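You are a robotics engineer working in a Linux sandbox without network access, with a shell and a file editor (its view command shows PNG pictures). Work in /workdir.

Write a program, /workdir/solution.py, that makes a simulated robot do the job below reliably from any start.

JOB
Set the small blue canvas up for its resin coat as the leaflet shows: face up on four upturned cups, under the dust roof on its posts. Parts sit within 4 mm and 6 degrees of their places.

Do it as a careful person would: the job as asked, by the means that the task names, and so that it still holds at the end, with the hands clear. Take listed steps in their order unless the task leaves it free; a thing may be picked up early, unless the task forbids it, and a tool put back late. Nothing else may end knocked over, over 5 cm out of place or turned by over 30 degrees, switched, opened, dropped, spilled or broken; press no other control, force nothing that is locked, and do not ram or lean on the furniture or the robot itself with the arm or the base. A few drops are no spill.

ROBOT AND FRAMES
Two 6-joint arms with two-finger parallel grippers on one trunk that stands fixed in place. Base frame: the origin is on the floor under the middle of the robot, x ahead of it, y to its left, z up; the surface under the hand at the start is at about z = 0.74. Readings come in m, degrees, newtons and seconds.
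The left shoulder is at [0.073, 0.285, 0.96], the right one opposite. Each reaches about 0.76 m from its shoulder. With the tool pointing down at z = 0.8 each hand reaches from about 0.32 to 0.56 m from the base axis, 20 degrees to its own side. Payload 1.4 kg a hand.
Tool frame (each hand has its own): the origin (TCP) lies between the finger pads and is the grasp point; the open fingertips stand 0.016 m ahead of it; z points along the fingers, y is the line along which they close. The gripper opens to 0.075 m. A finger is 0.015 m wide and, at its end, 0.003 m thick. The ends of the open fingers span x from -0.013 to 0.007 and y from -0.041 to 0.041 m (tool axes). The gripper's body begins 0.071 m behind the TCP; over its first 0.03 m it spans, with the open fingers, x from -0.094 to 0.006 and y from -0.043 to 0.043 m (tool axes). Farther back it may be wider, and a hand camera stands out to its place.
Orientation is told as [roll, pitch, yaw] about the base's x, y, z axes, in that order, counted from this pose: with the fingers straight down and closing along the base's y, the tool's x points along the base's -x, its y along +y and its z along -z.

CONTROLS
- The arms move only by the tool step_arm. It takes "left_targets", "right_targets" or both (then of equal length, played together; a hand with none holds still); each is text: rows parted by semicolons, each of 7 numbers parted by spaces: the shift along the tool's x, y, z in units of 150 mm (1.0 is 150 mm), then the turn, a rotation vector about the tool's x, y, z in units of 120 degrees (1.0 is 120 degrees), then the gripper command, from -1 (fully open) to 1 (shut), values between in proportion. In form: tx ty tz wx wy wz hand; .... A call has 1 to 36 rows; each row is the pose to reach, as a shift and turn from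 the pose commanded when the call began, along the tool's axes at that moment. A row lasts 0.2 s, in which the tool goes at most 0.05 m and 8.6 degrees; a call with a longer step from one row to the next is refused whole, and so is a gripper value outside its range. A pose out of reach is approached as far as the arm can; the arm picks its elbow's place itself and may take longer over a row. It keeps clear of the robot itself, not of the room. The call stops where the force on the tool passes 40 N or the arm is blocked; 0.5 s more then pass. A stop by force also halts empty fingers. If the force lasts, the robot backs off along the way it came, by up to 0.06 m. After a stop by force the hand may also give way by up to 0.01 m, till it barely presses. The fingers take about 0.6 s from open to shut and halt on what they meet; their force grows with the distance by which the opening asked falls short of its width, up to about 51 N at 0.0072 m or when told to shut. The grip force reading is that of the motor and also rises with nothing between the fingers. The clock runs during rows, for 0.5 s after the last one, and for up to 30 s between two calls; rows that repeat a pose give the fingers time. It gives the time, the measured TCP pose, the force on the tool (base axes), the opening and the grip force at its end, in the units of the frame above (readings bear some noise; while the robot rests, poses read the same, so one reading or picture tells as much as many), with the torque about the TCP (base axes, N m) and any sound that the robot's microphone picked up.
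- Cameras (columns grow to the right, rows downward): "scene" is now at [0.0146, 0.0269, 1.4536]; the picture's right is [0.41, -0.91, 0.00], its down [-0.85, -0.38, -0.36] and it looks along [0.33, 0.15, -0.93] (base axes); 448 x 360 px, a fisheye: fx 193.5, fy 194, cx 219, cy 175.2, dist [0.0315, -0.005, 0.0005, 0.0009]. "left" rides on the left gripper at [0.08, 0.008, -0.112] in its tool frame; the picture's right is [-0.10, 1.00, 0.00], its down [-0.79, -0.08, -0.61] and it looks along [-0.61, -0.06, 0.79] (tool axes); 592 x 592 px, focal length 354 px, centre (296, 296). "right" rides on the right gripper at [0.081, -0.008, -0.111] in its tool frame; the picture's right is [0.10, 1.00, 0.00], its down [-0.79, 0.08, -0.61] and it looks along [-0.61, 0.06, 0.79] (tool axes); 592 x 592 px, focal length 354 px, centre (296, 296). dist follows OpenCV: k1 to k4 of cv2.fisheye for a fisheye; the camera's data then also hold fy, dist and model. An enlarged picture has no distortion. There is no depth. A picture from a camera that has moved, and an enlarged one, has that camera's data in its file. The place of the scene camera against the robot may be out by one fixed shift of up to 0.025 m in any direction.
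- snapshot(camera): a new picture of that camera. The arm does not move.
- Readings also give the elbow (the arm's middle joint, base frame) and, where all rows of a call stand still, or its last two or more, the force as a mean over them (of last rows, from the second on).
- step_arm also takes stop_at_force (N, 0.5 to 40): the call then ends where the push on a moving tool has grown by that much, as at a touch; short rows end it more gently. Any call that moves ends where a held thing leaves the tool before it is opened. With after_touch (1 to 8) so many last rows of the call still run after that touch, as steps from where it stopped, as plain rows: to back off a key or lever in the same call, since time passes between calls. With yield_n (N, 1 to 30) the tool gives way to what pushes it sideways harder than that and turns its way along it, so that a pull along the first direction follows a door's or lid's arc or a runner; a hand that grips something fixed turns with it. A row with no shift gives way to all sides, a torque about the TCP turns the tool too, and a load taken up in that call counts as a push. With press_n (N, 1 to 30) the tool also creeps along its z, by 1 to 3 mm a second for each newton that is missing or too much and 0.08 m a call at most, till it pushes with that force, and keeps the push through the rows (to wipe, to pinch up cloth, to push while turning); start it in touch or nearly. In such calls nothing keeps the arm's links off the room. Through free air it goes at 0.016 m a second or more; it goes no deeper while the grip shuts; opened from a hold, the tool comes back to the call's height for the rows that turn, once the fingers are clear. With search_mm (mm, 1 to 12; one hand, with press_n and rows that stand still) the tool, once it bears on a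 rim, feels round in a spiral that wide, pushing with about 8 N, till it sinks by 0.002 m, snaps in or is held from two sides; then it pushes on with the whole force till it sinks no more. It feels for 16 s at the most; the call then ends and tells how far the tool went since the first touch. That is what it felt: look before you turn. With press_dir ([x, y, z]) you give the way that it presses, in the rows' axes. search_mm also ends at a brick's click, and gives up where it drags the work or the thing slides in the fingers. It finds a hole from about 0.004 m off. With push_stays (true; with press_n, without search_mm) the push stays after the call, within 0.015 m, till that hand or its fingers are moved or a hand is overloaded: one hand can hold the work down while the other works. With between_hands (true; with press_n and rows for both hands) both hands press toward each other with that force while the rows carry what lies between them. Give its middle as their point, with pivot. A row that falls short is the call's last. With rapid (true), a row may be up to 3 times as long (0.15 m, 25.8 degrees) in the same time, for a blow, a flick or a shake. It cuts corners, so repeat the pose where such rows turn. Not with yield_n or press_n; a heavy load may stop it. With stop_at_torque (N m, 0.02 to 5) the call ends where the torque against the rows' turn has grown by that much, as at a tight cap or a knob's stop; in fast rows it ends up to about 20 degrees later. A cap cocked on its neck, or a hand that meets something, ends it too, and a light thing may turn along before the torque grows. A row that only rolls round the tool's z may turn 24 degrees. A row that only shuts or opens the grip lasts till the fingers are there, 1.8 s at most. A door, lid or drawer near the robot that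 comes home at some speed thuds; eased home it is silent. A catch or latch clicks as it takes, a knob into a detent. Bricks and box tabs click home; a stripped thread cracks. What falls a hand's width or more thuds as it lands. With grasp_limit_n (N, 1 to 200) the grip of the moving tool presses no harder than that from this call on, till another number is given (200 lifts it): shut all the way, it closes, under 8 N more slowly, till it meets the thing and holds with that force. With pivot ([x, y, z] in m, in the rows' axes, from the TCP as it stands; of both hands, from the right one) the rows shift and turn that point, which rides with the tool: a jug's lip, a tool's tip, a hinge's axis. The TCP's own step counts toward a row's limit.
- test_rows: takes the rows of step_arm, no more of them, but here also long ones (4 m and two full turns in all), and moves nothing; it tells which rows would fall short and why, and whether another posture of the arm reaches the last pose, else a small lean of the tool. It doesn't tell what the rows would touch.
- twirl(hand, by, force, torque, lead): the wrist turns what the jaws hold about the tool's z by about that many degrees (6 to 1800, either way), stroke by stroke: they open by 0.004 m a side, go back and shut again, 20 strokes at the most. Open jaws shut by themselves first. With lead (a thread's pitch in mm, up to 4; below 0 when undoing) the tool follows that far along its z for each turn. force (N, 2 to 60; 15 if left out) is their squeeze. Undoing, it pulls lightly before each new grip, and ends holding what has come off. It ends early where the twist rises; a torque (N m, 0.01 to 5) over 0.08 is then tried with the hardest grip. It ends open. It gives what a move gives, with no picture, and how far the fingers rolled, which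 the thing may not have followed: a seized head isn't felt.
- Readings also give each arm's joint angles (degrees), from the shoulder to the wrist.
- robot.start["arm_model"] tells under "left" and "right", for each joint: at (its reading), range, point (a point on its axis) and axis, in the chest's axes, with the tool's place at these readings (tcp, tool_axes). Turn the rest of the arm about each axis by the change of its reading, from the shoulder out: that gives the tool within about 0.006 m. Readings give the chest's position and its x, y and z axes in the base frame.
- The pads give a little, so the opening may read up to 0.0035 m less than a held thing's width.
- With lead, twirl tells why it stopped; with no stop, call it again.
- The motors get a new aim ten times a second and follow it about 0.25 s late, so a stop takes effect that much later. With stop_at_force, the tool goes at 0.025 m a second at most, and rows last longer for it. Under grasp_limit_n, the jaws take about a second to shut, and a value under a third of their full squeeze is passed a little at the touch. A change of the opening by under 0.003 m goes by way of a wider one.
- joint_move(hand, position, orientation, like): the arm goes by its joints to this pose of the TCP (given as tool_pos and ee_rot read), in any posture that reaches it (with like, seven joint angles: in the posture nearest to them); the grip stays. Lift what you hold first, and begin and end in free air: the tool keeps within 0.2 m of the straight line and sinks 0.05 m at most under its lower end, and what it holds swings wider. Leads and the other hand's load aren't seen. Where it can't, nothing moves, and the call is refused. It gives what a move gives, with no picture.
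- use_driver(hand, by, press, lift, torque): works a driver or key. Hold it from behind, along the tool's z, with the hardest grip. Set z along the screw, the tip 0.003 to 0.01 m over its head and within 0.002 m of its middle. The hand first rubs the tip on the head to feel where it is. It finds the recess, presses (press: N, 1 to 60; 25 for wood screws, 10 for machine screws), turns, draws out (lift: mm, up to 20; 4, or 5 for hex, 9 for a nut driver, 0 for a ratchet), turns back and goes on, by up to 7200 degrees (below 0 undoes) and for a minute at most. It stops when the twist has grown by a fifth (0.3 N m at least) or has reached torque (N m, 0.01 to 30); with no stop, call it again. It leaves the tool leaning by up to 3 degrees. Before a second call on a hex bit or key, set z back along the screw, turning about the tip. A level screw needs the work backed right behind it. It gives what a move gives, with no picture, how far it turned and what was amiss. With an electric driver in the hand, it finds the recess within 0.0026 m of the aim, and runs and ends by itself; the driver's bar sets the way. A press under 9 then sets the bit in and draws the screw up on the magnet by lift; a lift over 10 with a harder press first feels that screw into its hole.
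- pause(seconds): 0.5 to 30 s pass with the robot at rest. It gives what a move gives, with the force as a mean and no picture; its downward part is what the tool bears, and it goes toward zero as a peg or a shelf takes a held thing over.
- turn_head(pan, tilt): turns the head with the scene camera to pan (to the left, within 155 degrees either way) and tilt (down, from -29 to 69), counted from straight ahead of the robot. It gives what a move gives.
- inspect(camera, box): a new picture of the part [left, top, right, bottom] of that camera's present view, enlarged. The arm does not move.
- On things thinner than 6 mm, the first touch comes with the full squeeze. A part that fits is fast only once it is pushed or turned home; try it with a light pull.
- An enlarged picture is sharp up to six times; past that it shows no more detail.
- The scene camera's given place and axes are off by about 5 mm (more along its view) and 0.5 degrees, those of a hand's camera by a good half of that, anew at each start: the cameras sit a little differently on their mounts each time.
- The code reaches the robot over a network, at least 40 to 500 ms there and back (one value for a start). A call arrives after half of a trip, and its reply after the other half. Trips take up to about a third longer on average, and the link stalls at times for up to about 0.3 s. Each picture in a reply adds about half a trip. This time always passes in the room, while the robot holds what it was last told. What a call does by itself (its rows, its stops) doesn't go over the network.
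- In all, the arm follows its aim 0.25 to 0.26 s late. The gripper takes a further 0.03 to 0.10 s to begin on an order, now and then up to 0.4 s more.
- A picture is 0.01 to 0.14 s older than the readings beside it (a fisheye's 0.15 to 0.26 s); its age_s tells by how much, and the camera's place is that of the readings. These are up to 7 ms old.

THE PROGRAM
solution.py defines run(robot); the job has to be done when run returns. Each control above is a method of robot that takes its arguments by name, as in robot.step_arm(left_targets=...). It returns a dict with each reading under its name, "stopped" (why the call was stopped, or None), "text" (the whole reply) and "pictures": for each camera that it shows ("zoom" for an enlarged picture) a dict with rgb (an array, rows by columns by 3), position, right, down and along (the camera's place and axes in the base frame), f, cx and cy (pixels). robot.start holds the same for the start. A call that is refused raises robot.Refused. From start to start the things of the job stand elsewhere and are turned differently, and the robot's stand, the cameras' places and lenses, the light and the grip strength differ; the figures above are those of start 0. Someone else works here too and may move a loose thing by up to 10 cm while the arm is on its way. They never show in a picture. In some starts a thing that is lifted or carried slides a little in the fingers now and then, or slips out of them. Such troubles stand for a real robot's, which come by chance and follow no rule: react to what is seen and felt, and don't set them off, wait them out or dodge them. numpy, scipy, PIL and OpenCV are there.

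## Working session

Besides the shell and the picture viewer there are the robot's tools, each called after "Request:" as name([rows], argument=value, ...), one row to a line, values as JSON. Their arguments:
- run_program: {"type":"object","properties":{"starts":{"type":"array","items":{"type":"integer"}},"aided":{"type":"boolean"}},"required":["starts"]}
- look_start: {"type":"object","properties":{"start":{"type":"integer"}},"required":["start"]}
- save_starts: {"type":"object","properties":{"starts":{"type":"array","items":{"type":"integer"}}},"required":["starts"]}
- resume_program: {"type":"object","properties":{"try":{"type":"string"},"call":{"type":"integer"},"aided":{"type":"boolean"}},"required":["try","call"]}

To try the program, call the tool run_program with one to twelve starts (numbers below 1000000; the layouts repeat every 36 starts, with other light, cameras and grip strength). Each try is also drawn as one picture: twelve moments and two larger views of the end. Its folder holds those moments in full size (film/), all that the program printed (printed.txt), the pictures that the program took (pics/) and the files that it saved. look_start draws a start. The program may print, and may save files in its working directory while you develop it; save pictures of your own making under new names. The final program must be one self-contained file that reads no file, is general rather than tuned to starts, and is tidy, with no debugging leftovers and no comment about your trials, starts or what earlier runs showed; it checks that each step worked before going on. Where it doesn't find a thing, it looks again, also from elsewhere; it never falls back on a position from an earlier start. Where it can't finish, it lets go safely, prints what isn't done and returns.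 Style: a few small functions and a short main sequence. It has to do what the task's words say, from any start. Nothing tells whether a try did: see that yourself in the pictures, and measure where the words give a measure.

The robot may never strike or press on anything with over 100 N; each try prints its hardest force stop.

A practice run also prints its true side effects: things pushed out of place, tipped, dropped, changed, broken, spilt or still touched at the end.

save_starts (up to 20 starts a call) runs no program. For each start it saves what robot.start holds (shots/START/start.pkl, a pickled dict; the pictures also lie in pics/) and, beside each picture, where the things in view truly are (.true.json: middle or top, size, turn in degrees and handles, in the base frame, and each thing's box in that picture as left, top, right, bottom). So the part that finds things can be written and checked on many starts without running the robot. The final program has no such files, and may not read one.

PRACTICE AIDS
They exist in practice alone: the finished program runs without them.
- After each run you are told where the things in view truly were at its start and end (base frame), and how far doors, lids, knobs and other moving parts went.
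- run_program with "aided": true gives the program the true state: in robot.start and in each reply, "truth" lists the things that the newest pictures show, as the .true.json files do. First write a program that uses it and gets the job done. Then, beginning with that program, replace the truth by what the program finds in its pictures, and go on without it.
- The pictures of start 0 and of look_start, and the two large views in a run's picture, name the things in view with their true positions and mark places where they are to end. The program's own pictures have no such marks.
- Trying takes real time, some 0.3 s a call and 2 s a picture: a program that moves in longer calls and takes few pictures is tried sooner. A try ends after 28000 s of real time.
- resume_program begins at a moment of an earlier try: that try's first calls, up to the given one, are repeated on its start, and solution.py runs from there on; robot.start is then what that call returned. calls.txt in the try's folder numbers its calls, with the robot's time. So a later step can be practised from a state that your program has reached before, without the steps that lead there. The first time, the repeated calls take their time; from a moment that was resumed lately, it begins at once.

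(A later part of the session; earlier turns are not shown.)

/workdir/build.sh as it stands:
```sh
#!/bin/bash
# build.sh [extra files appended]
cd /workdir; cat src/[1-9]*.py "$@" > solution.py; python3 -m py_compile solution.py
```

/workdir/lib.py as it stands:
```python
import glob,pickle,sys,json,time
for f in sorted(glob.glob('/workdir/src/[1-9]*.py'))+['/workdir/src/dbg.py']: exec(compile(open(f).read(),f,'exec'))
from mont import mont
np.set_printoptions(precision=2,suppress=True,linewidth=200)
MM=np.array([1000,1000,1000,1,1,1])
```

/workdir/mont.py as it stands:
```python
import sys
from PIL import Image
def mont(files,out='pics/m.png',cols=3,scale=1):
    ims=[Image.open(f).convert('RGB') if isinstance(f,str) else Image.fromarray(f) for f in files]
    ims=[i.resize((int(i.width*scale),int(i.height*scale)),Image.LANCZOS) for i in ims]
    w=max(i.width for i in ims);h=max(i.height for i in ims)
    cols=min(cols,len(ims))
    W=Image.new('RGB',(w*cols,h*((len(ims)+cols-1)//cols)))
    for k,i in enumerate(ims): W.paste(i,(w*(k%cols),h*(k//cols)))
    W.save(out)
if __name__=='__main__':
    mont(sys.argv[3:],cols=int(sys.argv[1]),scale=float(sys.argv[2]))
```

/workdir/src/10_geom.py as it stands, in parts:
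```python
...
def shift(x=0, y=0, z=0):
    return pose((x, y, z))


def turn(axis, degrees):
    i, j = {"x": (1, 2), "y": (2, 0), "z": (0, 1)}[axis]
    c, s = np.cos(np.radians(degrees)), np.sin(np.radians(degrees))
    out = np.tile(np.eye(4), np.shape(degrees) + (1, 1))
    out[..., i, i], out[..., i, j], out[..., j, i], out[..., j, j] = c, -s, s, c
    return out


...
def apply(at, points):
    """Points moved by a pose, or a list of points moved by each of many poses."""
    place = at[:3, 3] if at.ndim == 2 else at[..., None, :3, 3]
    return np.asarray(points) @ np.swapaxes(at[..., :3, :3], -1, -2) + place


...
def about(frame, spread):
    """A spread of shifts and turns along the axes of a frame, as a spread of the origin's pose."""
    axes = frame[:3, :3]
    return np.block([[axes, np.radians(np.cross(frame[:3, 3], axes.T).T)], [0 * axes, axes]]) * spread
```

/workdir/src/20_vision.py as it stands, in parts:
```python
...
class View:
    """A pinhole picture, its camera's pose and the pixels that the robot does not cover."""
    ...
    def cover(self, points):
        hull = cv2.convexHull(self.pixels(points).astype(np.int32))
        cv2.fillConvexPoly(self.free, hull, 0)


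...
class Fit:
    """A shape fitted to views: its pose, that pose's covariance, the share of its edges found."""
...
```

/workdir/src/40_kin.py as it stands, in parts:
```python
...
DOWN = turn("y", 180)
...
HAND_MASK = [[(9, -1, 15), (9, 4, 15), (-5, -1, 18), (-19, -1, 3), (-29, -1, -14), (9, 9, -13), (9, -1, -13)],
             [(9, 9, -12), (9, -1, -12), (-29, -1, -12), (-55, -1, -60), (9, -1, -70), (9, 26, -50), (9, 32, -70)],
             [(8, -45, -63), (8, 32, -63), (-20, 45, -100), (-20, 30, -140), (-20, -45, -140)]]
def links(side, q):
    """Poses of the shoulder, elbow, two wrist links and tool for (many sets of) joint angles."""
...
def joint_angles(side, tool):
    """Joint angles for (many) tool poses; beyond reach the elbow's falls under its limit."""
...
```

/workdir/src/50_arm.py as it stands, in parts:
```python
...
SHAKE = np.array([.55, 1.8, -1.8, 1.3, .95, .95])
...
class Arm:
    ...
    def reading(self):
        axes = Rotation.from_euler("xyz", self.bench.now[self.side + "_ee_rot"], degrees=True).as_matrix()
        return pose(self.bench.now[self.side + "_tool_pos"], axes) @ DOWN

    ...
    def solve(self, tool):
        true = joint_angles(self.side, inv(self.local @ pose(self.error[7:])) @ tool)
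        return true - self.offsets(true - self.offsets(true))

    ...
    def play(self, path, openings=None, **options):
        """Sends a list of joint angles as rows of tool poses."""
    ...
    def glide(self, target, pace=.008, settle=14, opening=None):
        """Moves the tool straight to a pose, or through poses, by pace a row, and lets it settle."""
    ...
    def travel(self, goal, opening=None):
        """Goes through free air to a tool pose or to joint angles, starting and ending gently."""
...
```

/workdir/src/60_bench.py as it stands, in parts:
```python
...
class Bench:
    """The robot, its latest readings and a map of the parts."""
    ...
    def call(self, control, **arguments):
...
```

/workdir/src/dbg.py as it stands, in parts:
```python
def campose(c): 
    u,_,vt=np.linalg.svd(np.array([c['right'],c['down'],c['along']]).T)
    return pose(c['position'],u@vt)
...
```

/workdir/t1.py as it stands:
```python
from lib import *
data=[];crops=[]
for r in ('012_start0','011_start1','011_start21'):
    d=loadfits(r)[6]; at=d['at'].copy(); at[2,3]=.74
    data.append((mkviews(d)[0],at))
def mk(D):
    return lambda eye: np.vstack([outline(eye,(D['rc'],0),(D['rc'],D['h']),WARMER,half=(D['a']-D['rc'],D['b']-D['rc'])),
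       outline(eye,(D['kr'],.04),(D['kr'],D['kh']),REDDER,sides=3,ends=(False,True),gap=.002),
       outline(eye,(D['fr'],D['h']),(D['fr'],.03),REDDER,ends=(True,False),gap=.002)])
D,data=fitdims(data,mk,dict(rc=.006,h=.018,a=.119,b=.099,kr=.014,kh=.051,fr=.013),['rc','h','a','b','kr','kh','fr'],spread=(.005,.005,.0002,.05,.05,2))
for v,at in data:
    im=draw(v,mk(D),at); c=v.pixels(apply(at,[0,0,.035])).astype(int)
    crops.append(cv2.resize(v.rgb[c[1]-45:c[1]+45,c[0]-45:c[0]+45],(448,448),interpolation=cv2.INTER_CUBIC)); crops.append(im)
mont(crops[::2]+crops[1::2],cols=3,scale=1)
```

Request:
run_program(starts=[0], aided=true)

```text
start 0: the program ran to its end; ended at 616 s after 354 calls; force stops 0; side effects: none; picture: runs/014_start0/film.png
truly, at the start (base frame, m): drip tray middle [0.41, 0.006, 0.753], turned -89.0 degrees; riser cup middle [0.324, -0.191, 0.762], turned 137.0 degrees; riser cup middle [0.315, -0.303, 0.762], turned -92.0 degrees; riser cup middle [0.263, -0.378, 0.762], turned -162.0 degrees; riser cup middle [0.342, -0.423, 0.762], turned -107.0 degrees; small blue canvas middle [0.471, -0.265, 0.784], turned -90.0 degrees; roof post middle [0.41, -0.383, 0.804], turned -90.0 degrees; roof post middle [0.454, -0.383, 0.804], turned -90.0 degrees; roof post middle [0.498, -0.383, 0.804], turned -90.0 degrees; roof post middle [0.542, -0.383, 0.804], turned -90.0 degrees; dust roof middle [0.394, 0.288, 0.766], turned 80.0 degrees; yellow t-shirt middle [0.443, -0.631, 0.766], its own corners (two of the hem, then the upper outer ends) [[0.461, -0.639, 0.741], [0.427, -0.581, 0.741], [0.405, -0.544, 0.745], [0.509, -0.704, 0.741]], the middle of its top edge [0.442, -0.516, 0.741], 24% lying open; post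 holder middle [0.476, -0.383, 0.753], turned -90.0 degrees; canvas block middle [0.471, -0.265, 0.757], turned -90.0 degrees; coating leaflet middle [0.657, 0.048, 0.873], turned -85.0 degrees
truly, at the end (base frame, m): drip tray middle [0.41, 0.006, 0.753], turned -89.0 degrees; riser cup middle [0.324, -0.191, 0.762], turned 137.0 degrees; riser cup middle [0.315, -0.303, 0.762], turned -92.0 degrees; riser cup middle [0.263, -0.378, 0.762], turned -162.0 degrees; riser cup middle [0.342, -0.423, 0.762], turned -107.0 degrees; small blue canvas middle [0.471, -0.265, 0.784], turned -90.0 degrees; roof post middle [0.41, -0.383, 0.804], turned -90.0 degrees; roof post middle [0.454, -0.383, 0.804], turned -90.0 degrees; roof post middle [0.498, -0.383, 0.804], turned -90.0 degrees; roof post middle [0.542, -0.383, 0.804], turned -90.0 degrees; dust roof middle [0.394, 0.288, 0.766], turned 80.0 degrees; post holder middle [0.476, -0.383, 0.753], turned -90.0 degrees; yellow t-shirt middle [0.443, -0.631, 0.766], its own corners (two of the hem, then the upper outer ends) [[0.461, -0.639, 0.741], [0.427, -0.581, 0.741], [0.405, -0.544, 0.745], [0.509, -0.704, 0.741]], the middle of its top edge [0.442, -0.516, 0.741], 24% lying open; red tape gun middle [0.445, 0.539, 0.769], turned 10.0 degrees; brown carton back bottom flap middle [0.322, 0.815, 0.751], turned to 0.0 degrees (shut 90.0, open 0.0)
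truly, parts that move: brown carton back bottom flap turns from 90 (shut) to 0 (open) degrees: 0 at the start, 0 to 0 on the way, 0 at the end
```

```bash
cd /workdir && python3 - <<'E'
from lib import *
out=pickle.load(open('runs/014_start0/d.pkl','rb'))
for r in out:
    q=r['q'];print(q)
    for k,e in r['d'].items():
        p=(links('right',q+e)[-1]-links('right',q)[-1])[:,:3,3]*1000
        print(' ',k,'mean',e.mean(0),'sd',e.std(0),'pos',p.mean(0),p.std(0))
for t,a in zip(out[1]['steps'],out[4]['steps']): print(t[0],t[1],a[1])
E
```

```text
[-30.  55.  32.  50.   0.   0.]
  (1, 1, 18) mean [-0.02  0.32  0.36 -0.12  0.08  0.03] sd [0.05 0.62 0.58 0.35 0.05 0.01] pos [-0.28  0.17 -5.31] [0.89 0.25 4.74]
  (1.5, 1, 18) mean [-0.05 -0.47  0.44 -0.19  0.04  0.04] sd [0.09 0.4  0.96 0.55 0.12 0.08] pos [-0.7  -0.16  2.46] [0.38 0.91 3.59]
  (1, 2, 16) mean [-0.06  0.12  0.22 -0.11  0.18  0.08] sd [0.06 0.5  0.26 0.24 0.09 0.1 ] pos [-0.2  -0.16 -2.39] [0.52 0.52 5.35]
[-30.  52.  42.  50.   0.   0.]
  (1, 1, 18) mean [-0.04  0.19  0.05  0.16  0.06  0.05] sd [0.04 0.26 0.54 0.18 0.07 0.04] pos [-0.86  0.21 -2.45] [1.2  0.47 5.01]
  (1.5, 1, 18) mean [-0.04  0.1   0.38  0.01  0.01  0.01] sd [0.02 0.31 0.23 0.21 0.08 0.04] pos [-1.29  0.34 -3.4 ] [0.53 0.25 1.84]
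  (1, 2, 16) mean [ 0.    0.49 -0.21  0.18  0.01 -0.02] sd [0.09 0.39 0.3  0.08 0.16 0.06] pos [-0.11  0.16 -3.78] [0.84 0.44 3.79]
[-30.  45.  55.  45.   5.   0.]
  (1, 1, 18) mean [-0.13  0.33 -0.07  0.06  0.07  0.13] sd [0.02 0.07 0.26 0.18 0.05 0.07] pos [-0.65 -1.03 -2.73] [0.76 0.6  1.95]
  (1.5, 1, 18) mean [-0.09  0.2   0.    0.01  0.    0.11] sd [0.05 0.15 0.36 0.15 0.09 0.12] pos [-0.55 -0.75 -1.88] [0.84 0.25 1.54]
  (1, 2, 16) mean [-0.08  0.28 -0.19  0.3  -0.1   0.07] sd [0.05 0.21 0.23 0.06 0.08 0.09] pos [-1.05 -0.75 -1.96] [0.89 0.23 3.24]
[-30.  30.  75.  50.   0.  20.]
  (1, 1, 18) mean [-0.01  0.35 -0.14  0.04 -0.05 -0.  ] sd [0.07 0.15 0.21 0.14 0.06 0.11] pos [ 0.2  -0.34 -2.04] [0.41 0.56 2.02]
  (1.5, 1, 18) mean [-0.09  0.44 -0.18  0.08  0.03  0.01] sd [0.1  0.06 0.26 0.14 0.02 0.1 ] pos [-0.03 -0.71 -2.52] [0.47 1.   1.28]
  (1, 2, 16) mean [-0.06  0.24 -0.22  0.12 -0.01  0.09] sd [0.05 0.11 0.22 0.08 0.1  0.1 ] pos [ 0.05 -0.66 -0.79] [0.55 0.55 0.79]
[-30.  10. 105.  45.  10.   0.]
  (1, 1, 18) mean [-0.1   0.34 -0.25  0.23  0.07  0.14] sd [0.13 0.15 0.11 0.05 0.06 0.07] pos [-0.11 -0.5  -0.87] [0.41 0.83 0.86]
  (1.5, 1, 18) mean [-0.12  0.33 -0.15  0.09 -0.06  0.12] sd [0.04 0.1  0.19 0.16 0.09 0.06] pos [-0.24 -1.02 -1.29] [0.36 0.29 0.59]
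  (1, 2, 16) mean [-0.11  0.27 -0.05  0.03 -0.04  0.04] sd [0.04 0.18 0.17 0.16 0.04 0.03] pos [-0.39 -0.75 -1.39] [0.35 0.47 0.8 ]
0.25 [ 0.29 -0.07  0.49  0.36 -0.09  0.01] [ 0.    0.46  0.22  0.08 -0.07  0.09]
0.5 [0.34 0.17 0.84 0.57 0.16 0.21] [0.09 0.51 0.42 0.56 0.1  0.3 ]
0.75 [0.58 0.16 0.56 0.4  0.11 0.42] [0.2  0.45 0.3  0.42 0.43 0.38]
1.0 [0.79 0.76 1.76 1.2  0.53 0.74] [0.7  0.58 0.6  0.84 0.33 0.67]
1.25 [1.09 0.98 1.59 1.21 0.58 0.82] [0.88 0.74 0.69 0.93 0.53 0.98]
1.5 [1.25 1.03 1.57 1.55 0.93 1.19] [1.06 0.92 0.79 1.02 0.94 1.29]
1.75 [1.35 1.13 1.86 1.75 1.45 1.36] [1.46 1.28 1.33 1.42 1.16 1.39]
2.0 [1.67 1.62 2.61 2.31 1.5  1.59] [1.58 1.39 1.47 1.57 1.22 1.56]
2.25 [1.96 2.   3.13 2.77 1.72 1.93] [1.73 1.81 1.85 1.85 1.85 2.01]
2.5 [2.17 2.12 3.02 2.75 2.07 2.17] [2.1  2.02 1.94 1.9  1.88 2.42]
2.75 [2.41 2.24 2.68 2.71 2.35 2.32] [2.27 2.52 2.48 2.43 2.04 2.36]
3.0 [2.71 2.37 2.74 2.74 2.32 2.74] [2.44 2.49 2.52 2.51 2.37 2.78]
2.75 [2.67 2.18 2.29 2.48 2.29 2.69] [2.41 2.46 2.45 2.57 2.38 2.81]
2.5 [2.44 2.29 3.39 2.96 2.23 2.7 ] [2.31 2.5  2.58 2.65 2.38 2.81]
2.25 [2.32 2.37 2.93 2.53 2.34 2.72] [2.2  2.45 2.53 2.6  2.29 2.54]
2.0 [2.21 2.53 2.21 2.14 2.25 2.49] [2.08 2.51 2.65 2.66 2.3  2.55]
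1.75 [1.94 2.29 2.02 1.89 2.14 2.29] [1.96 2.48 2.62 2.61 2.31 2.28]
1.5 [1.91 2.43 2.35 2.06 1.83 1.99] [1.83 2.39 2.54 2.32 1.98 1.81]
1.25 [1.44 2.49 2.25 1.79 1.85 1.71] [1.66 2.31 2.32 2.27 1.77 1.78]
1.0 [1.32 2.01 0.71 0.84 1.68 1.31] [1.11 2.2  2.17 1.94 1.63 1.35]
0.75 [1.01 1.92 1.12 0.81 1.28 1.14] [0.92 1.89 1.76 1.52 1.24 1.33]
0.5 [0.8  1.9  1.11 0.93 1.16 0.83] [0.7  1.93 1.86 1.52 0.92 0.97]
0.25 [0.57 2.03 1.39 0.97 0.87 0.68] [0.4  1.5  1.2  1.02 0.82 0.67]
0.0 [0.37 1.36 0.34 0.48 0.45 0.52] [0.32 1.   0.68 0.67 0.36 0.46]
-0.25 [ 0.04  0.41 -1.12 -0.43  0.51  0.3 ] [0.07 0.84 0.34 0.32 0.14 0.13]
-0.5 [-0.22  0.35 -1.25 -0.5   0.17  0.1 ] [-0.32  0.64  0.19  0.13 -0.13 -0.08]
-0.75 [-0.6   0.18 -1.07 -0.85 -0.34 -0.33] [-0.7   0.29 -0.21 -0.23 -0.17 -0.19]
-1.0 [-0.67 -0.06 -1.48 -1.21 -0.85 -0.76] [-0.75  0.33 -0.18 -0.21 -0.52 -0.62]
-1.25 [-0.92 -0.19 -1.55 -1.35 -0.87 -1.19] [-0.99 -0.12 -0.49 -0.77 -0.41 -0.58]
-1.5 [-1.22 -0.08 -1.35 -1.16 -1.07 -1.2 ] [-1.26 -0.3  -0.8  -0.95 -0.86 -0.99]
-1.75 [-1.51 -0.44 -1.42 -1.47 -0.98 -1.19] [-1.47 -0.24 -0.65 -0.83 -1.1  -1.36]
-2.0 [-1.69 -0.39 -1.21 -1.3  -1.52 -1.38] [-1.9  -0.99 -1.3  -1.56 -1.11 -1.61]
-2.25 [-2.1  -1.18 -2.16 -1.85 -1.4  -1.6 ] [-2.25 -1.2  -1.46 -1.64 -1.5  -1.84]
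-2.5 [-2.23 -1.29 -1.97 -1.93 -1.83 -1.88] [-2.51 -1.31 -1.54 -1.61 -1.62 -1.88]
-2.75 [-2.58 -1.51 -2.48 -2.51 -2.06 -2.15] [-2.9  -1.65 -1.93 -2.09 -2.05 -2.16]
-3.0 [-2.75 -1.52 -2.3  -2.51 -2.57 -2.41] [-3.1  -1.66 -2.08 -2.23 -2.05 -2.16]
-2.5 [-2.56 -1.68 -2.04 -1.89 -2.5  -2.33] [-2.85 -1.7  -2.2  -2.22 -2.06 -2.21]
-2.0 [-2.44 -1.63 -1.97 -1.98 -2.33 -2.11] [-2.6  -1.72 -2.26 -2.14 -2.11 -2.07]
-1.5 [-1.83 -1.85 -1.28 -1.58 -2.22 -1.94] [-1.93 -1.77 -2.3  -2.05 -1.77 -1.48]
-1.0 [-1.32 -1.2   0.03 -0.74 -1.87 -1.24] [-1.65 -1.54 -1.51 -1.22 -1.34 -0.9 ]
-0.5 [-0.91 -0.78  0.17 -0.24 -1.3  -0.79] [-1.19 -1.03 -0.82 -0.59 -0.95 -0.67]
0.0 [-0.42 -0.72 -0.12 -0.2  -0.67 -0.23] [-0.46 -0.37 -0.33 -0.39 -0.65 -0.13]
0.5 [ 0.11 -0.38 -0.06  0.22 -0.21 -0.01] [-0.06  0.2   0.26  0.33 -0.15  0.44]
1.0 [ 0.58 -0.06  0.15  0.61  0.55  0.91] [0.47 0.86 0.93 0.91 0.47 0.79]
1.5 [1.13 0.63 0.89 0.97 0.87 1.36] [0.9  0.89 1.06 1.22 1.16 1.35]
```

```bash
cd /workdir && python3 - <<'E'
from lib import *
np.set_printoptions(precision=1)
out=pickle.load(open('runs/014_start0/d.pkl','rb'))
s=np.sign(SHAKE)
for k in range(len(out[0]['steps'])):
    row=[]
    for r in (out[1],out[2],out[4]):
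        t,d=r['steps'][k]; q=r['q']; R=turn('z',30)
        row.append((R@(links('right',q+d*s)[-1]-links('right',q)[-1]))[:3,3]*1000)
    print(t,*row)
E
python3 - <<'E'
import pickle
d=pickle.load(open('/workdir/shots/0/start.pkl','rb'))
print(d['text']); print({k:v for k,v in d['pictures']['right'].items() if k!='rgb'})
E
```

```text
0.25 [0.1 2.7 3.1] [0.5 0.5 0.2] [ 0.6 -0.3 -1.6]
0.5 [0.3 3.7 2.5] [-0.2  1.1 -0.2] [-0.5  0.6 -1.2]
0.75 [0.1 5.9 1.2] [-0.5  3.7  0. ] [-0.6  2.2 -1.2]
1.0 [0.5 9.  1.2] [-0.6  7.3 -0.2] [-1.2  4.8 -0.8]
1.25 [-0.2 12.2 -2. ] [-1.   9.2 -0.6] [-1.3  6.2 -1.3]
1.5 [-1.6 14.5 -3.2] [-1.4 12.7 -1.9] [-1.4  8.2 -1.7]
1.75 [-1.6 16.8 -2.8] [-1.6 15.3 -3.6] [-0.9 11.3 -1.3]
2.0 [-1.7 20.1 -4. ] [-3.2 18.7 -5.5] [-1.  12.  -1.4]
2.25 [-2.1 23.4 -5.3] [-2.9 22.4 -5. ] [-0.6 14.4 -1.8]
2.5 [-2.6 26.4 -7.1] [-3.3 25.4 -5.5] [-0.8 16.5 -2.7]
2.75 [ -3.7  29.4 -10.2] [-4.4 28.3 -8.1] [-0.8 18.  -3.2]
3.0 [ -3.8  32.  -11.2] [-4.6 31.6 -8.2] [-1.  19.7 -2.7]
2.75 [ -4.1  31.5 -11.6] [-4.1 30.7 -8.5] [-1.6 19.5 -2.9]
2.5 [-2.4 29.1 -6.9] [-3.  30.1 -7.5] [-1.3 18.9 -2.6]
2.25 [-2.2 28.2 -9.7] [-2.6 28.4 -9.3] [-1.2 18.1 -2.5]
2.0 [ -2.9  27.  -15. ] [ -3.1  27.1 -10.3] [-0.8 17.5 -2.3]
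1.75 [ -2.3  24.1 -13.3] [-1.8 25.4 -9.8] [-0.6 17.  -2.2]
1.5 [ -2.   23.1 -13. ] [-1.3 21.6 -9.8] [ 0.4 15.6 -2. ]
1.25 [ -1.1  18.7 -13.8] [-1.3 17.8 -9.7] [-0.2 13.9 -2.7]
1.0 [ -2.   17.2 -16.7] [-0.8 15.2 -9.2] [ 0.8 10.5 -2.6]
0.75 [ -0.5  13.1 -13.4] [ -0.5  11.2 -11.8] [ 0.9  8.2 -2.8]
0.5 [ -0.9  10.8 -13.4] [ -0.7   9.3 -11.2] [ 1.6  6.2 -2.6]
0.25 [ -0.2   7.8 -13.1] [ -0.4   6.9 -11.1] [ 0.7  4.3 -3.1]
0.0 [ -1.3   4.7 -12.1] [ -0.2   3.2 -10.1] [-0.1  2.6 -2.7]
-0.25 [ -2.1   1.6 -10.1] [ 0.1  0.8 -9.6] [-0.1  0.7 -3.3]
-0.5 [ -2.2  -1.8 -10.2] [ 0.9 -2.8 -8. ] [ 0.2 -2.3 -2.9]
-0.75 [-0.2 -6.8 -6.8] [ 1.1 -5.4 -7.5] [ 0.1 -4.7 -2.6]
-1.0 [-0.  -8.6 -6.3] [ 1.2 -9.9 -6.4] [ 0.2 -5.6 -2.8]
-1.25 [  0.3 -11.   -5.2] [  1.5 -12.6  -3.7] [ 1.3 -6.9 -1.3]
-1.5 [  0.  -14.6  -5.4] [  1.9 -15.2  -2.5] [ 0.7 -9.5 -1.8]
-1.75 [  1.1 -17.4  -1.7] [  0.7 -17.3  -1.3] [  1.  -11.2  -1.6]
-2.0 [  0.9 -20.5  -1.2] [ -0.  -20.1   0.1] [  1.3 -13.7   0.1]
-2.25 [  0.2 -24.2   1.7] [  1.2 -21.9   1.6] [  1.  -16.8   0.4]
-2.5 [  1.  -26.6   4.2] [  1.2 -25.9   1.9] [  0.6 -18.7   0.6]
-2.75 [  1.5 -30.6   4.3] [  1.5 -28.2   2.5] [  0.8 -22.1   0.8]
-3.0 [  1.8 -33.7   5.5] [  1.8 -32.4   4. ] [  0.7 -23.4   0.2]
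-2.5 [  0.4 -31.5   7.5] [  1.9 -29.9   3.8] [  0.1 -21.8  -0.2]
-2.0 [  1.1 -29.9   7.6] [  0.1 -28.1   2.9] [ -0.6 -20.4  -0.5]
-1.5 [  1.9 -23.7  13.3] [  0.2 -22.5   7.6] [ -1.3 -15.8  -0.4]
-1.0 [  2.8 -18.   13.5] [  2.  -17.6  10.5] [ -1.  -13.3   1.7]
-0.5 [  1.4 -12.4   9.2] [  2.2 -11.4   9.2] [-0.5 -9.5  2. ]
0.0 [ 0.5 -6.   6.7] [ 2.  -5.7  6.9] [ 0.4 -4.6  0.5]
0.5 [-1.   0.5  3. ] [0.1 0.6 4.6] [-0.1 -1.1 -0.2]
1.0 [-1.9  6.8  0.4] [-0.5  7.8  1.6] [ 0.1  3.7 -0.8]
1.5 [-1.3 12.9 -2.4] [-1.1 13.5 -2.9] [-0.9  7.8 -0.3]
time_s: 0.0
left_tool_pos: [0.2754, 0.0006, 0.9563]
left_ee_rot: [-0.4, -0.9, -0.4]
left_force: [0.6, 0.0, 0.5]
left_wrist_torque: [-0.02, 0.01, 0.01]
left_grip_width: 0.0751
left_finger_force: 0.1
left_joint angles: [49.3, 27.1, 0.0, 76.2, 75.8, 90.5, 48.9]
left_elbow: [0.1493, 0.1916, 1.1968]
right_tool_pos: [0.2154, -0.6114, 0.9565]
right_ee_rot: [-1.3, 0.5, -0.2]
right_force: [-0.4, -0.3, 0.4]
right_wrist_torque: [-0.01, 0.02, 0.0]
right_grip_width: 0.0749
right_finger_force: 0.1
right_joint angles: [-56.8, 20.9, 0.0, 85.2, 73.1, 91.2, -56.6]
right_elbow: [0.1214, -0.3927, 1.2065]
chest position: [0.0001, -0.0001, 0.96]
chest axes: [[1.0, -0.0004, 0.0], [0.0004, 1.0, 0.0], [0.0, 0.0, 1.0]]
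head pan, tilt: [24.0, 68.8]
{'position': array([ 0.1351, -0.616 ,  1.0677]), 'right': array([-0.0943,  0.9953, -0.0217]), 'down': array([0.7926, 0.0883, 0.6033]), 'along': array([ 0.6024,  0.0398, -0.7972]), 'f': 354.5, 'cx': 296.0, 'cy': 296.0, 'age_s': 0.047}
```

```bash
cd /workdir && cat > src/t_dith.py <<'E'

def run(robot):
    b=Bench(robot); arm=b.arms['right']; out=[]
    for a in b.arms.values(): a.travel(a.rest)
    T=shift(.45,.0,.88)@turn('z',40)@turn('y',-10)@DOWN
    arm.travel(T); arm.glide(T,settle=20)
    def rec(tag):
        p=b.call('snapshot',camera='right')['pictures']['right']
        out.append((tag,arm.aim,arm.reading(),b.now['right_joint angles'],p,b.now['right_force']))
    rec('a')
    for k in range(5): arm.play([arm.aim]); rec('same')
    for k in range(3): b.call('pause',seconds=1); rec('pause')
    for k in range(1,25): arm.play([arm.solve(shift(z=-.001*k)@T)]); rec('z%d'%k)
    T=shift(z=-.024)@T
    for k in range(1,13): arm.play([arm.solve(T@shift(y=.0005*k))]); rec('y%d'%k)
    pickle.dump(out,open('d.pkl','wb'))
E
./build.sh src/t_dith.py src/dev.py
```

```text
(no output)
```

Request:
run_program(starts=[0], aided=true)

```text
start 0: the program ran to its end; ended at 62 s after 95 calls; force stops 0; side effects: none; picture: runs/015_start0/film.png
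truly, at the start (base frame, m): drip tray middle [0.41, 0.006, 0.753], turned -89.0 degrees; riser cup middle [0.324, -0.191, 0.762], turned 137.0 degrees; riser cup middle [0.315, -0.303, 0.762], turned -92.0 degrees; riser cup middle [0.263, -0.378, 0.762], turned -162.0 degrees; riser cup middle [0.342, -0.423, 0.762], turned -107.0 degrees; small blue canvas middle [0.471, -0.265, 0.784], turned -90.0 degrees; roof post middle [0.41, -0.383, 0.804], turned -90.0 degrees; roof post middle [0.454, -0.383, 0.804], turned -90.0 degrees; roof post middle [0.498, -0.383, 0.804], turned -90.0 degrees; roof post middle [0.542, -0.383, 0.804], turned -90.0 degrees; dust roof middle [0.394, 0.288, 0.766], turned 80.0 degrees; yellow t-shirt middle [0.443, -0.631, 0.766], its own corners (two of the hem, then the upper outer ends) [[0.461, -0.639, 0.741], [0.427, -0.581, 0.741], [0.405, -0.544, 0.745], [0.509, -0.704, 0.741]], the middle of its top edge [0.442, -0.516, 0.741], 24% lying open; post holder middle [0.476, -0.383, 0.753], turned -90.0 degrees; canvas block middle [0.471, -0.265, 0.757], turned -90.0 degrees; coating leaflet middle [0.657, 0.048, 0.873], turned -85.0 degrees
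truly, at the end (base frame, m): drip tray middle [0.41, 0.006, 0.753], turned -89.0 degrees; riser cup middle [0.324, -0.191, 0.762], turned 137.0 degrees; riser cup middle [0.342, -0.423, 0.762], turned -107.0 degrees; small blue canvas middle [0.471, -0.265, 0.784], turned -90.0 degrees; roof post middle [0.41, -0.383, 0.804], turned -90.0 degrees; roof post middle [0.454, -0.383, 0.804], turned -90.0 degrees; roof post middle [0.498, -0.383, 0.804], turned -90.0 degrees; roof post middle [0.542, -0.383, 0.804], turned -90.0 degrees; dust roof middle [0.394, 0.288, 0.766], turned 80.0 degrees; coating leaflet middle [0.657, 0.048, 0.873], turned -85.0 degrees; post holder middle [0.476, -0.383, 0.753], turned -90.0 degrees; red tape gun middle [0.445, 0.539, 0.769], turned 10.0 degrees; brown carton back bottom flap middle [0.322, 0.815, 0.751], turned to 0.0 degrees (shut 90.0, open 0.0); brown carton right wall middle [0.411, 0.78, 0.744], turned to 2.0 degrees (shut 90.0, open 0.0)
truly, parts that move: brown carton back bottom flap turns from 90 (shut) to 0 (open) degrees: 0 at the start, 0 to 0 on the way, 0 at the end; brown carton right wall turns from 90 (shut) to 0 (open) degrees: 2 at the start, 2 to 2 on the way, 2 at the end
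```

```bash
cd /workdir && python3 - <<'E'
from lib import *
np.set_printoptions(precision=1)
out=pickle.load(open('runs/015_start0/d.pkl','rb'))
tray=shift(.41,.006,.74)@turn('z',-89); g=tray; R=turn('z',-40)[:3,:3]
for i,(tag,aim,rd,ja,p,F) in enumerate(out):
    v=View(p,campose(p))
    for block, side in itertools.product(HAND_MASK, (1, -1)): v.cover(apply(rd,(np.array(block)/1000+[0,.0375,0])*[1,side,1]))
    f=Fit([v],tray_edges,g,about(inv(g)@v.at,[.016]*3+[4]*3) if i==0 else about(inv(g)@v.at,[.004]*3+[1]*3))
    if i==0: g=Fit([v],tray_edges,f.at,about(inv(g)@v.at,[.004]*3+[1]*3)).at; r0=links('right',aim)[-1]
    true=g@inv(f.at)@rd
    print(tag,'aim',R@(links('right',aim)[-1]-r0)[:3,3]*1000,'read',R@(rd-r0)[:3,3]*1000,'true-read',R@(true-rd)[:3,3]*1000,'dq',(joint_angles('right',rd)-aim).round(2).tolist(),ja[:2]+ja[3:5])
E
```

```text
a aim [0. 0. 0.] read [-1.3  0.7 -4. ] true-read [-0.  0.  0.] dq [0.06, 0.1, 0.72, -0.37, 0.04, 0.03] [37.7, 56.1, 42.3, 70.8]
same aim [0. 0. 0.] read [-1.3  0.7 -3.9] true-read [-0.  0.  0.] dq [0.06, 0.1, 0.68, -0.34, 0.04, 0.03] [37.7, 56.1, 42.3, 70.8]
same aim [0. 0. 0.] read [-1.1  0.7 -3.8] true-read [-0.   0.1 -0. ] dq [0.06, -0.02, 0.9, -0.53, 0.04, 0.03] [37.7, 56.1, 42.2, 70.8]
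same aim [0. 0. 0.] read [-1.1  0.7 -3.7] true-read [-0.1 -0.   0. ] dq [0.06, -0.02, 0.87, -0.5, 0.04, 0.03] [37.7, 56.1, 42.2, 70.8]
same aim [0. 0. 0.] read [-1.   0.6 -3.7] true-read [-0.1  0.   0.1] dq [0.05, 0.02, 0.8, -0.47, 0.05, 0.04] [37.7, 56.1, 42.2, 70.8]
same aim [0. 0. 0.] read [-1.   0.7 -3.6] true-read [-0.2  0.1  0. ] dq [0.06, 0.05, 0.72, -0.42, 0.04, 0.03] [37.7, 56.1, 42.2, 70.8]
pause aim [0. 0. 0.] read [-0.9  0.6 -3.5] true-read [-0.1  0.1 -0. ] dq [0.06, 0.09, 0.62, -0.36, 0.04, 0.04] [37.7, 56.1, 42.2, 70.8]
pause aim [0. 0. 0.] read [-1.1  0.7 -3.1] true-read [-0.1  0.1  0.1] dq [0.06, 0.01, 0.68, -0.34, 0.04, 0.03] [37.7, 56.1, 42.2, 70.8]
pause aim [0. 0. 0.] read [-1.   0.6 -3. ] true-read [-0.3 -0.3 -0.1] dq [0.05, -0.14, 0.95, -0.56, 0.05, 0.04] [37.7, 56.1, 42.1, 70.8]
z1 aim [ 0. -0. -1.] read [-0.6  0.1 -2.9] true-read [-0.7  0.  -0.3] dq [-0.0, 0.12, 0.19, -0.07, 0.06, 0.09] [37.6, 56.2, 41.8, 70.9]
z2 aim [ 0. -0. -2.] read [-2.5  0.9 -6.3] true-read [-0.4 -0.2 -0.3] dq [0.09, 0.29, 0.42, 0.13, 0.02, 0.01] [37.7, 56.3, 42.4, 70.8]
z3 aim [ 0.1 -0.  -3. ] read [-2.1  0.2 -6.3] true-read [-0.3  0.5 -0.1] dq [0.01, 0.34, 0.11, 0.3, 0.04, 0.09] [37.6, 56.3, 42.5, 70.7]
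z4 aim [ 0.1 -0.  -4. ] read [-1.9  0.4 -6.2] true-read [-0.4  0.3 -0.1] dq [0.03, 0.26, -0.01, 0.39, 0.04, 0.06] [37.6, 56.3, 42.5, 70.7]
z5 aim [ 0.1 -0.  -5. ] read [-1.3 -0.3 -7.1] true-read [-0.2  0.9  0. ] dq [-0.05, 0.33, -0.16, 0.37, 0.04, 0.05] [37.6, 56.4, 42.6, 70.4]
z6 aim [ 0.1 -0.  -6. ] read [-1.8  0.3 -9.6] true-read [-0.   0.7  0.1] dq [0.03, 0.42, 0.01, 0.31, 0.03, 0.07] [37.6, 56.4, 43.0, 70.1]
z7 aim [ 0.1 -0.  -7. ] read [-1.9  0.4 -9.7] true-read [-0.   0.6  0.1] dq [0.03, 0.41, -0.17, 0.5, 0.03, 0.06] [37.6, 56.4, 43.1, 70.1]
z8 aim [ 0.2 -0.  -8. ] read [ -3.1   0.8 -15.2] true-read [ 0.5  0.1 -0.3] dq [0.04, 0.67, 0.37, 0.21, 0.11, 0.05] [37.7, 56.6, 44.1, 69.4]
z9 aim [ 0.2 -0.  -9. ] read [ -3.2   0.4 -15.6] true-read [0.7 0.3 0. ] dq [-0.0, 0.83, -0.06, 0.58, 0.11, 0.1] [37.6, 56.6, 44.1, 69.4]
z10 aim [  0.2  -0.  -10. ] read [ -3.2   0.6 -15.3] true-read [ 0.7  0.3 -0.1] dq [0.03, 0.65, -0.03, 0.63, 0.11, 0.07] [37.7, 56.5, 44.2, 69.4]
z11 aim [  0.2  -0.  -11. ] read [ -2.4   1.1 -15.5] true-read [0.7 0.  0.1] dq [0.08, 0.67, -0.25, 0.63, 0.11, 0.02] [37.7, 56.5, 44.1, 69.2]
z12 aim [  0.3  -0.  -12. ] read [ -2.    0.8 -17.7] true-read [ 1.  -0.   0.2] dq [0.05, 0.78, -0.17, 0.44, 0.12, 0.05] [37.7, 56.6, 44.5, 68.7]
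z13 aim [  0.3  -0.  -13. ] read [ -3.2   0.2 -20.8] true-read [ 1.1  0.6 -0.2] dq [-0.02, 0.8, 0.26, 0.29, 0.12, 0.12] [37.6, 56.6, 45.2, 68.3]
z14 aim [  0.3  -0.  -14. ] read [ -3.2   0.4 -21.3] true-read [1.1 0.7 0.2] dq [-0.0, 0.8, 0.15, 0.4, 0.11, 0.1] [37.7, 56.6, 45.2, 68.2]
z15 aim [  0.3  -0.  -15. ] read [ -2.9   0.6 -23.7] true-read [1.4 0.6 0.1] dq [0.03, 0.91, 0.25, 0.18, 0.11, 0.07] [37.7, 56.7, 45.7, 67.7]
z16 aim [  0.3  -0.  -16. ] read [ -2.8   0.5 -24. ] true-read [1.4 0.6 0.3] dq [0.02, 0.95, 0.02, 0.37, 0.11, 0.08] [37.6, 56.7, 45.7, 67.7]
z17 aim [  0.4  -0.  -17. ] read [ -2.8   0.5 -23.9] true-read [1.4 0.6 0.4] dq [0.02, 0.96, -0.24, 0.63, 0.11, 0.08] [37.6, 56.7, 45.8, 67.7]
z18 aim [  0.4  -0.  -18. ] read [ -2.    0.4 -23.9] true-read [1.6 0.4 0.4] dq [0.0, 0.94, -0.44, 0.64, 0.12, 0.09] [37.6, 56.7, 45.8, 67.5]
z19 aim [  0.4  -0.  -19. ] read [ -2.    1.  -23.9] true-read [ 1.6 -0.3  0.3] dq [0.11, 0.93, -0.65, 0.86, 0.0, -0.01] [37.7, 56.7, 45.8, 67.5]
z20 aim [  0.4  -0.  -20. ] read [ -2.7   0.8 -27.6] true-read [1.6 0.  0. ] dq [0.05, 0.99, -0.14, 0.5, 0.1, 0.05] [37.7, 56.8, 46.4, 66.9]
z21 aim [  0.4  -0.  -21. ] read [ -2.8   1.2 -27.7] true-read [ 1.7 -0.3  0.1] dq [0.09, 1.11, -0.57, 0.91, 0.09, 0.01] [37.7, 56.8, 46.5, 66.9]
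z22 aim [  0.5  -0.  -22. ] read [ -2.9   0.4 -28.1] true-read [1.8 0.6 0.4] dq [0.0, 1.06, -0.62, 1.0, 0.11, 0.1] [37.6, 56.7, 46.6, 66.8]
z23 aim [  0.5  -0.  -23. ] read [ -1.    0.2 -27.7] true-read [1.5 0.4 0.8] dq [0.01, 0.98, -0.78, 0.74, 0.01, -0.01] [37.6, 56.7, 46.5, 66.5]
z24 aim [  0.5  -0.  -24. ] read [ -1.7   0.3 -31.1] true-read [2.1 0.4 0.1] dq [0.0, 1.22, -0.7, 0.72, 0.12, 0.1] [37.7, 56.8, 47.1, 66.0]
y1 aim [  0.5   0.5 -24. ] read [ -1.8   0.3 -31.2] true-read [2.1 0.3 0.1] dq [-0.06, 1.18, -0.58, 0.65, 0.13, 0.15] [37.7, 56.8, 47.1, 66.0]
y2 aim [  0.5   1.  -24. ] read [ -1.8   1.  -31.2] true-read [ 2.1 -0.3  0. ] dq [-0.04, 1.18, -0.59, 0.66, 0.12, 0.14] [37.7, 56.8, 47.1, 66.0]
y3 aim [  0.5   1.5 -24. ] read [ -2.1   1.9 -32.8] true-read [ 1.9 -0.6  0.3] dq [0.05, 1.19, -0.25, 0.4, 0.02, 0.15] [37.8, 56.8, 47.5, 65.8]
y4 aim [  0.5   2.  -24. ] read [ -3.4   1.8 -33.8] true-read [ 2.6 -0.4  0.3] dq [-0.06, 0.89, 0.55, 0.01, 0.14, 0.26] [37.8, 56.7, 48.0, 65.5]
y5 aim [  0.5   2.5 -24. ] read [ -3.1   1.6 -33.4] true-read [ 2.3 -0.3 -0. ] dq [-0.14, 1.01, 0.22, 0.21, 0.15, 0.34] [37.8, 56.7, 48.0, 65.5]
y6 aim [  0.5   3.  -24. ] read [ -3.3   1.6 -33.3] true-read [ 2.5 -0.3  0.1] dq [-0.2, 0.93, 0.35, 0.17, 0.16, 0.39] [37.8, 56.6, 48.0, 65.5]
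y7 aim [  0.5   3.5 -24. ] read [ -3.1   1.9 -33.2] true-read [ 2.3 -1.1  0.1] dq [-0.22, 0.87, 0.44, 0.03, 0.17, 0.41] [37.8, 56.6, 48.0, 65.5]
y8 aim [  0.5   4.  -24. ] read [ -3.    2.1 -33.5] true-read [ 2.3 -1.1  0.3] dq [-0.25, 0.9, 0.46, -0.01, 0.17, 0.44] [37.9, 56.6, 48.0, 65.5]
y9 aim [  0.5   4.5 -24.1] read [ -2.9   2.8 -33.5] true-read [ 2.4 -1.1  0.4] dq [-0.23, 0.95, 0.36, 0.04, 0.17, 0.43] [37.9, 56.7, 48.0, 65.5]
y10 aim [  0.5   5.  -24.1] read [ -2.9   3.  -33.6] true-read [ 2.4 -1.1  0.2] dq [-0.26, 0.92, 0.44, -0.01, 0.18, 0.46] [38.0, 56.6, 48.1, 65.4]
y11 aim [  0.5   5.5 -24.1] read [ -3.3   4.2 -33.5] true-read [ 2.6 -1.4  0.2] dq [-0.18, 0.76, 0.72, -0.13, 0.16, 0.38] [38.1, 56.6, 48.1, 65.4]
y12 aim [  0.5   6.  -24.1] read [ -3.3   4.2 -33.5] true-read [ 2.6 -1.3  0.3] dq [-0.24, 0.77, 0.7, -0.13, 0.17, 0.43] [38.1, 56.6, 48.1, 65.4]
```

```bash
cd /workdir && cat a8.py a9.py
```

```text
from lib import *
out=pickle.load(open('cal.pkl','rb'))
def frames(q):
    F=[shift(.06,-.3,.96)@turn('z',q[0])]
    F.append(F[-1]@shift(.02)@turn('y',q[1])); F.append(F[-1]@shift(z=.264)@turn('y',q[2]-90)); F.append(F[-1]@shift(.245,0,.06)@turn('y',q[3]-90))
    F.append(F[-1]@shift(z=-.074)@turn('x',q[4])); F.append(F[-1]@turn('z',q[5])); F.append(F[-1]@shift(-.044,0,-.1663)@turn('y',180)); return F
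def feats(q):
    F=frames(q); p=F[-1][:3,3]; R=F[-1][:3,:3]
    tw=lambda o,a: np.r_[np.radians(np.cross(a,p-o)),a]
    J=[tw(f[:3,3],f[:3,a]) for f,a in zip(F,[2,1,1,1,0,2])]
    ms=[(2,1.5,(F[1][:3,3]+F[2][:3,3])/2),(3,1.,(F[2][:3,3]+F[3][:3,3])/2),(4,.5,F[3][:3,3]*.3+.7*F[4][:3,3]),(5,.4,F[4][:3,3]),(6,.6,apply(F[5],[0,0,-.08]))]
    tau=[sum(np.cross(c-F[j][:3,3],[0,0,-9.8*m])@J[j][3:] for l,m,c in ms if l>j) for j in range(6)]
    return dict(off=J,grav=[J[j]*tau[j] for j in (1,2,3,4)],trot=[tw(p,R[:,i]) for i in range(3)],tpos=[np.r_[R[:,i]*.001,0,0,0] for i in range(3)],base=[np.eye(6)[i]*.001 for i in range(3)],brot=[tw(F[0][:3,3],np.eye(3)[i]) for i in range(2)],
      gain=[J[j]*(q[j]-[30,10,100,55,0,30][j])/57 for j in range(6)],
      link=[np.r_[f[:3,i]*.001,0,0,0] for f in F[:4] for i in range(3)],
      skew=[tw(f[:3,3],f[:3,i]) for f in F[:5] for i in range(3)],
      sin=[J[j]*np.cos(np.radians(q[j]-[30,10,100,55,0,30][j])) for j in range(6)])
W=np.array([1000,1000,1000,4,4,4])
for keys in [['off','base'],['off','base','trot'],['off','base','trot','grav'],['off','base','trot','grav','tpos'],['off','base','trot','grav','tpos','gain'],['off','base','trot','grav','tpos','link'],['off','base','trot','grav','tpos','skew','brot']]:
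  print(keys)
  for run,rows in out.items():
    A=[];b=[]
    for q,H,true,d,H2,qq in rows:
        if not d: continue
        f=feats(q); A.append(np.array(sum([f[k] for k in keys],[])).T*W[:,None]); b.append(np.r_[true[:3,3]-H[:3,3],to_vector(true@inv(H))[3:]]*W)
    A=np.vstack(A);b=np.concatenate(b); x=np.linalg.solve(A.T@A+.05*np.eye(A.shape[1]),A.T@b)
    print('  ',((b-A@x).reshape(-1,6)/W*MM).std(0),x if len(keys) in (4,5) else '')
print(np.std([to_vector(inv(r[1])@r[4])*MM for r in rows],0))
from lib import *
log=pickle.load(open('runs/008_start0/log.pkl','rb'))
P=[(i,k,list(r['pictures'].values())[0]) for i,(n,k,r) in enumerate(log) if r['pictures']]
def V(j,mask=False):
    c=P[j][2]; v=View(c,campose(c))
    if mask:
        m=cv2.morphologyEx((v.rgb.max(2)<85).astype(np.uint8),cv2.MORPH_OPEN,np.ones((15,15))); v.free[cv2.dilate(m,np.ones((9,9)))>0]=0
    else: v.at=shift(*v.at[:3,3])@from_vector([.0103,-.0035,-.0032,.05,-.47,-.09])@shift(*-v.at[:3,3])@v.at
    return v
def cup(d): return lambda eye: outline(eye,(d['r0'],0),(d['r1'],d['h']),WARMER*2,sides=6)
def roof(d): return lambda eye: np.vstack([outline(eye,(d['rc'],0),(d['rc'],d['h']),WARMER,half=(d['hx']-d['rc'],d['hy']-d['rc'])),outline(eye,(d['kr'],d['k0']),(d['kr'],d['k1']),REDDER,sides=3,ends=(0,1),gap=.002),outline(eye,(d['br'],d['h']),(d['br'],.03),REDDER,ends=(1,0),gap=.002)])
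def canvas(d): return lambda eye: outline(eye,(d['rc'],0),(d['rc'],d['h']),WARMER,half=(d['hx']-d['rc'],)*2)
def holder(d): return lambda eye: np.vstack([outline(eye,(.001,0),(.001,d['h']),ANY,half=(d['hx']-.001,d['hy']-.001))]+[outline(eye,(d['r'],.026),(d['r'],d['top']),ANY,sides=14,ends=(0,1),centre=(0,y)) for y in (-.066,-.022,.022,.066)])
ims=[]
for mk,D,T,vs,keys in [(cup,dict(r0=.0255,r1=.019,h=.045),shift(.342,-.423,.74),[V(4),V(-4,1)],['r1']),
  (roof,dict(rc=.005,h=.014,hx=.119,hy=.099,kr=.0135,k0=.04,k1=.051,br=.015),shift(.394,.288,.74)@turn('z',80),[V(2),V(-2,1)],['rc','h','hy','kr','br','k1']),
  (canvas,dict(rc=.002,h=.018,hx=.075),shift(.471,-.265,.775),[V(3),V(-3)],['h']),
  (holder,dict(h=.026,hx=.022,hy=.086,r=.006,top=.122),shift(.476,-.383,.74)@turn('z',90),[V(3),V(-3)],['r','top'])]:
    data=[]
    for j,v in enumerate(vs):
        f=Fit([v],mk(D),T,[.012,.012,.01,3,3,3] if j else [.006,.006,.003,.5,.5,1]); data.append((v,f.at)); print(mk.__name__,f.share,to_vector(inv(T)@f.at)*MM)
    D,data=fitdims(data,mk,D,keys,spread=(.005,.005,.005,1,1,1)); ims+=[draw(v,mk(D),a) for v,a in data]
mont([cv2.resize(i,(592,592)) for i in [ims[1],ims[2],ims[3],ims[4],ims[6],ims[7]]],cols=3)
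```

```bash
cd /workdir && sed -e "s/^for keys in .*/for keys in [['off','grav'],['off','base','grav'],['off','trot','grav'],['off','trot','tpos','grav'],['off','base','trot','grav']]:/" -e "s/x if len(keys) in (4,5) else ''/x.round(1)/" -e '$d' a8.py > t1.py && python3 t1.py
```

```text
['off', 'grav']
   [1.86 2.29 1.75 0.42 0.35 0.14] [ -1.2   5.1 -10.9   4.6   0.4   7.1  -0.2   1.4  -1.1  -1.4]
   [1.57 2.49 1.82 0.52 0.37 0.15] [ 0.1  2.9 -9.9  3.6 -2.9  0.8 -0.1  1.4 -1.1 -1.3]
   [2.36 1.84 1.85 0.33 0.38 0.17] [-1.7  0.8 -5.   1.8  1.5 -4.2  0.   0.8 -0.4  0.6]
['off', 'base', 'grav']
   [1.3  0.89 1.65 0.3  0.3  0.11] [-0.6  1.8 -4.9  3.9  0.3  6.5 11.1  2.9  0.4 -0.   0.8  0.1  0.1]
   [1.19 1.09 1.74 0.26 0.33 0.13] [ 1.6  1.3 -5.1  2.5 -3.1 -0.7 10.  -5.6  3.5  0.   0.9  0.1 -0.4]
   [1.4  1.28 1.74 0.27 0.29 0.17] [-0.2  1.2 -5.3  1.2  1.4 -5.7  3.  -8.8  2.3  0.   0.9 -0.1 -0.4]
['off', 'trot', 'grav']
   [1.81 2.16 1.83 0.39 0.36 0.14] [ -1.2   5.1 -11.    4.7   0.4   8.2   0.1  -0.2   1.2  -0.2   1.4  -1.1  -1.7]
   [1.3  2.28 1.99 0.45 0.38 0.16] [  0.2   2.9 -10.2   3.7  -2.8   3.5   0.2  -0.1   2.8  -0.1   1.5  -0.8  -1.3]
   [2.22 1.73 1.93 0.21 0.38 0.18] [-1.6  0.8 -5.1  2.   1.6 -2.4  0.3 -0.2  2.   0.   0.8 -0.3  0.2]
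['off', 'trot', 'tpos', 'grav']
   [1.64 1.81 1.67 0.36 0.35 0.13] [-1.3  4.2 -9.8  5.5  0.4  4.7  0.1 -0.1 -2.5 -2.7 -2.9  5.3 -0.1  1.1 -0.5 -0.7]
   [1.49 2.02 1.99 0.41 0.43 0.15] [  0.2   2.6 -10.5   4.2  -2.7   1.    0.3  -0.1   0.4   0.2  -1.8   2.7  -0.    1.5  -0.4  -0.7]
   [2.05 1.74 2.01 0.22 0.36 0.18] [-1.5  1.2 -5.5  1.6  1.6 -2.3  0.3 -0.3  2.1  1.3  0.2 -2.4  0.   0.9 -0.5 -0.3]
['off', 'base', 'trot', 'grav']
   [1.31 0.84 1.62 0.26 0.32 0.12] [-0.6  1.9 -4.4  4.1  0.4  6.  11.5  2.9 -0.1  0.2 -0.1 -0.5 -0.   0.6  0.3  0.1]
   [1.16 1.08 1.7  0.2  0.34 0.13] [ 1.6  1.4 -4.4  2.6 -2.9 -0.8 10.2 -5.8  3.3  0.3 -0.  -0.2  0.   0.7  0.4 -0.4]
   [1.44 1.27 1.73 0.21 0.3  0.15] [-0.2  1.4 -5.4  1.4  1.4 -5.7  2.9 -8.6  2.3  0.2 -0.2 -0.1  0.   0.9 -0.1 -0.6]
```

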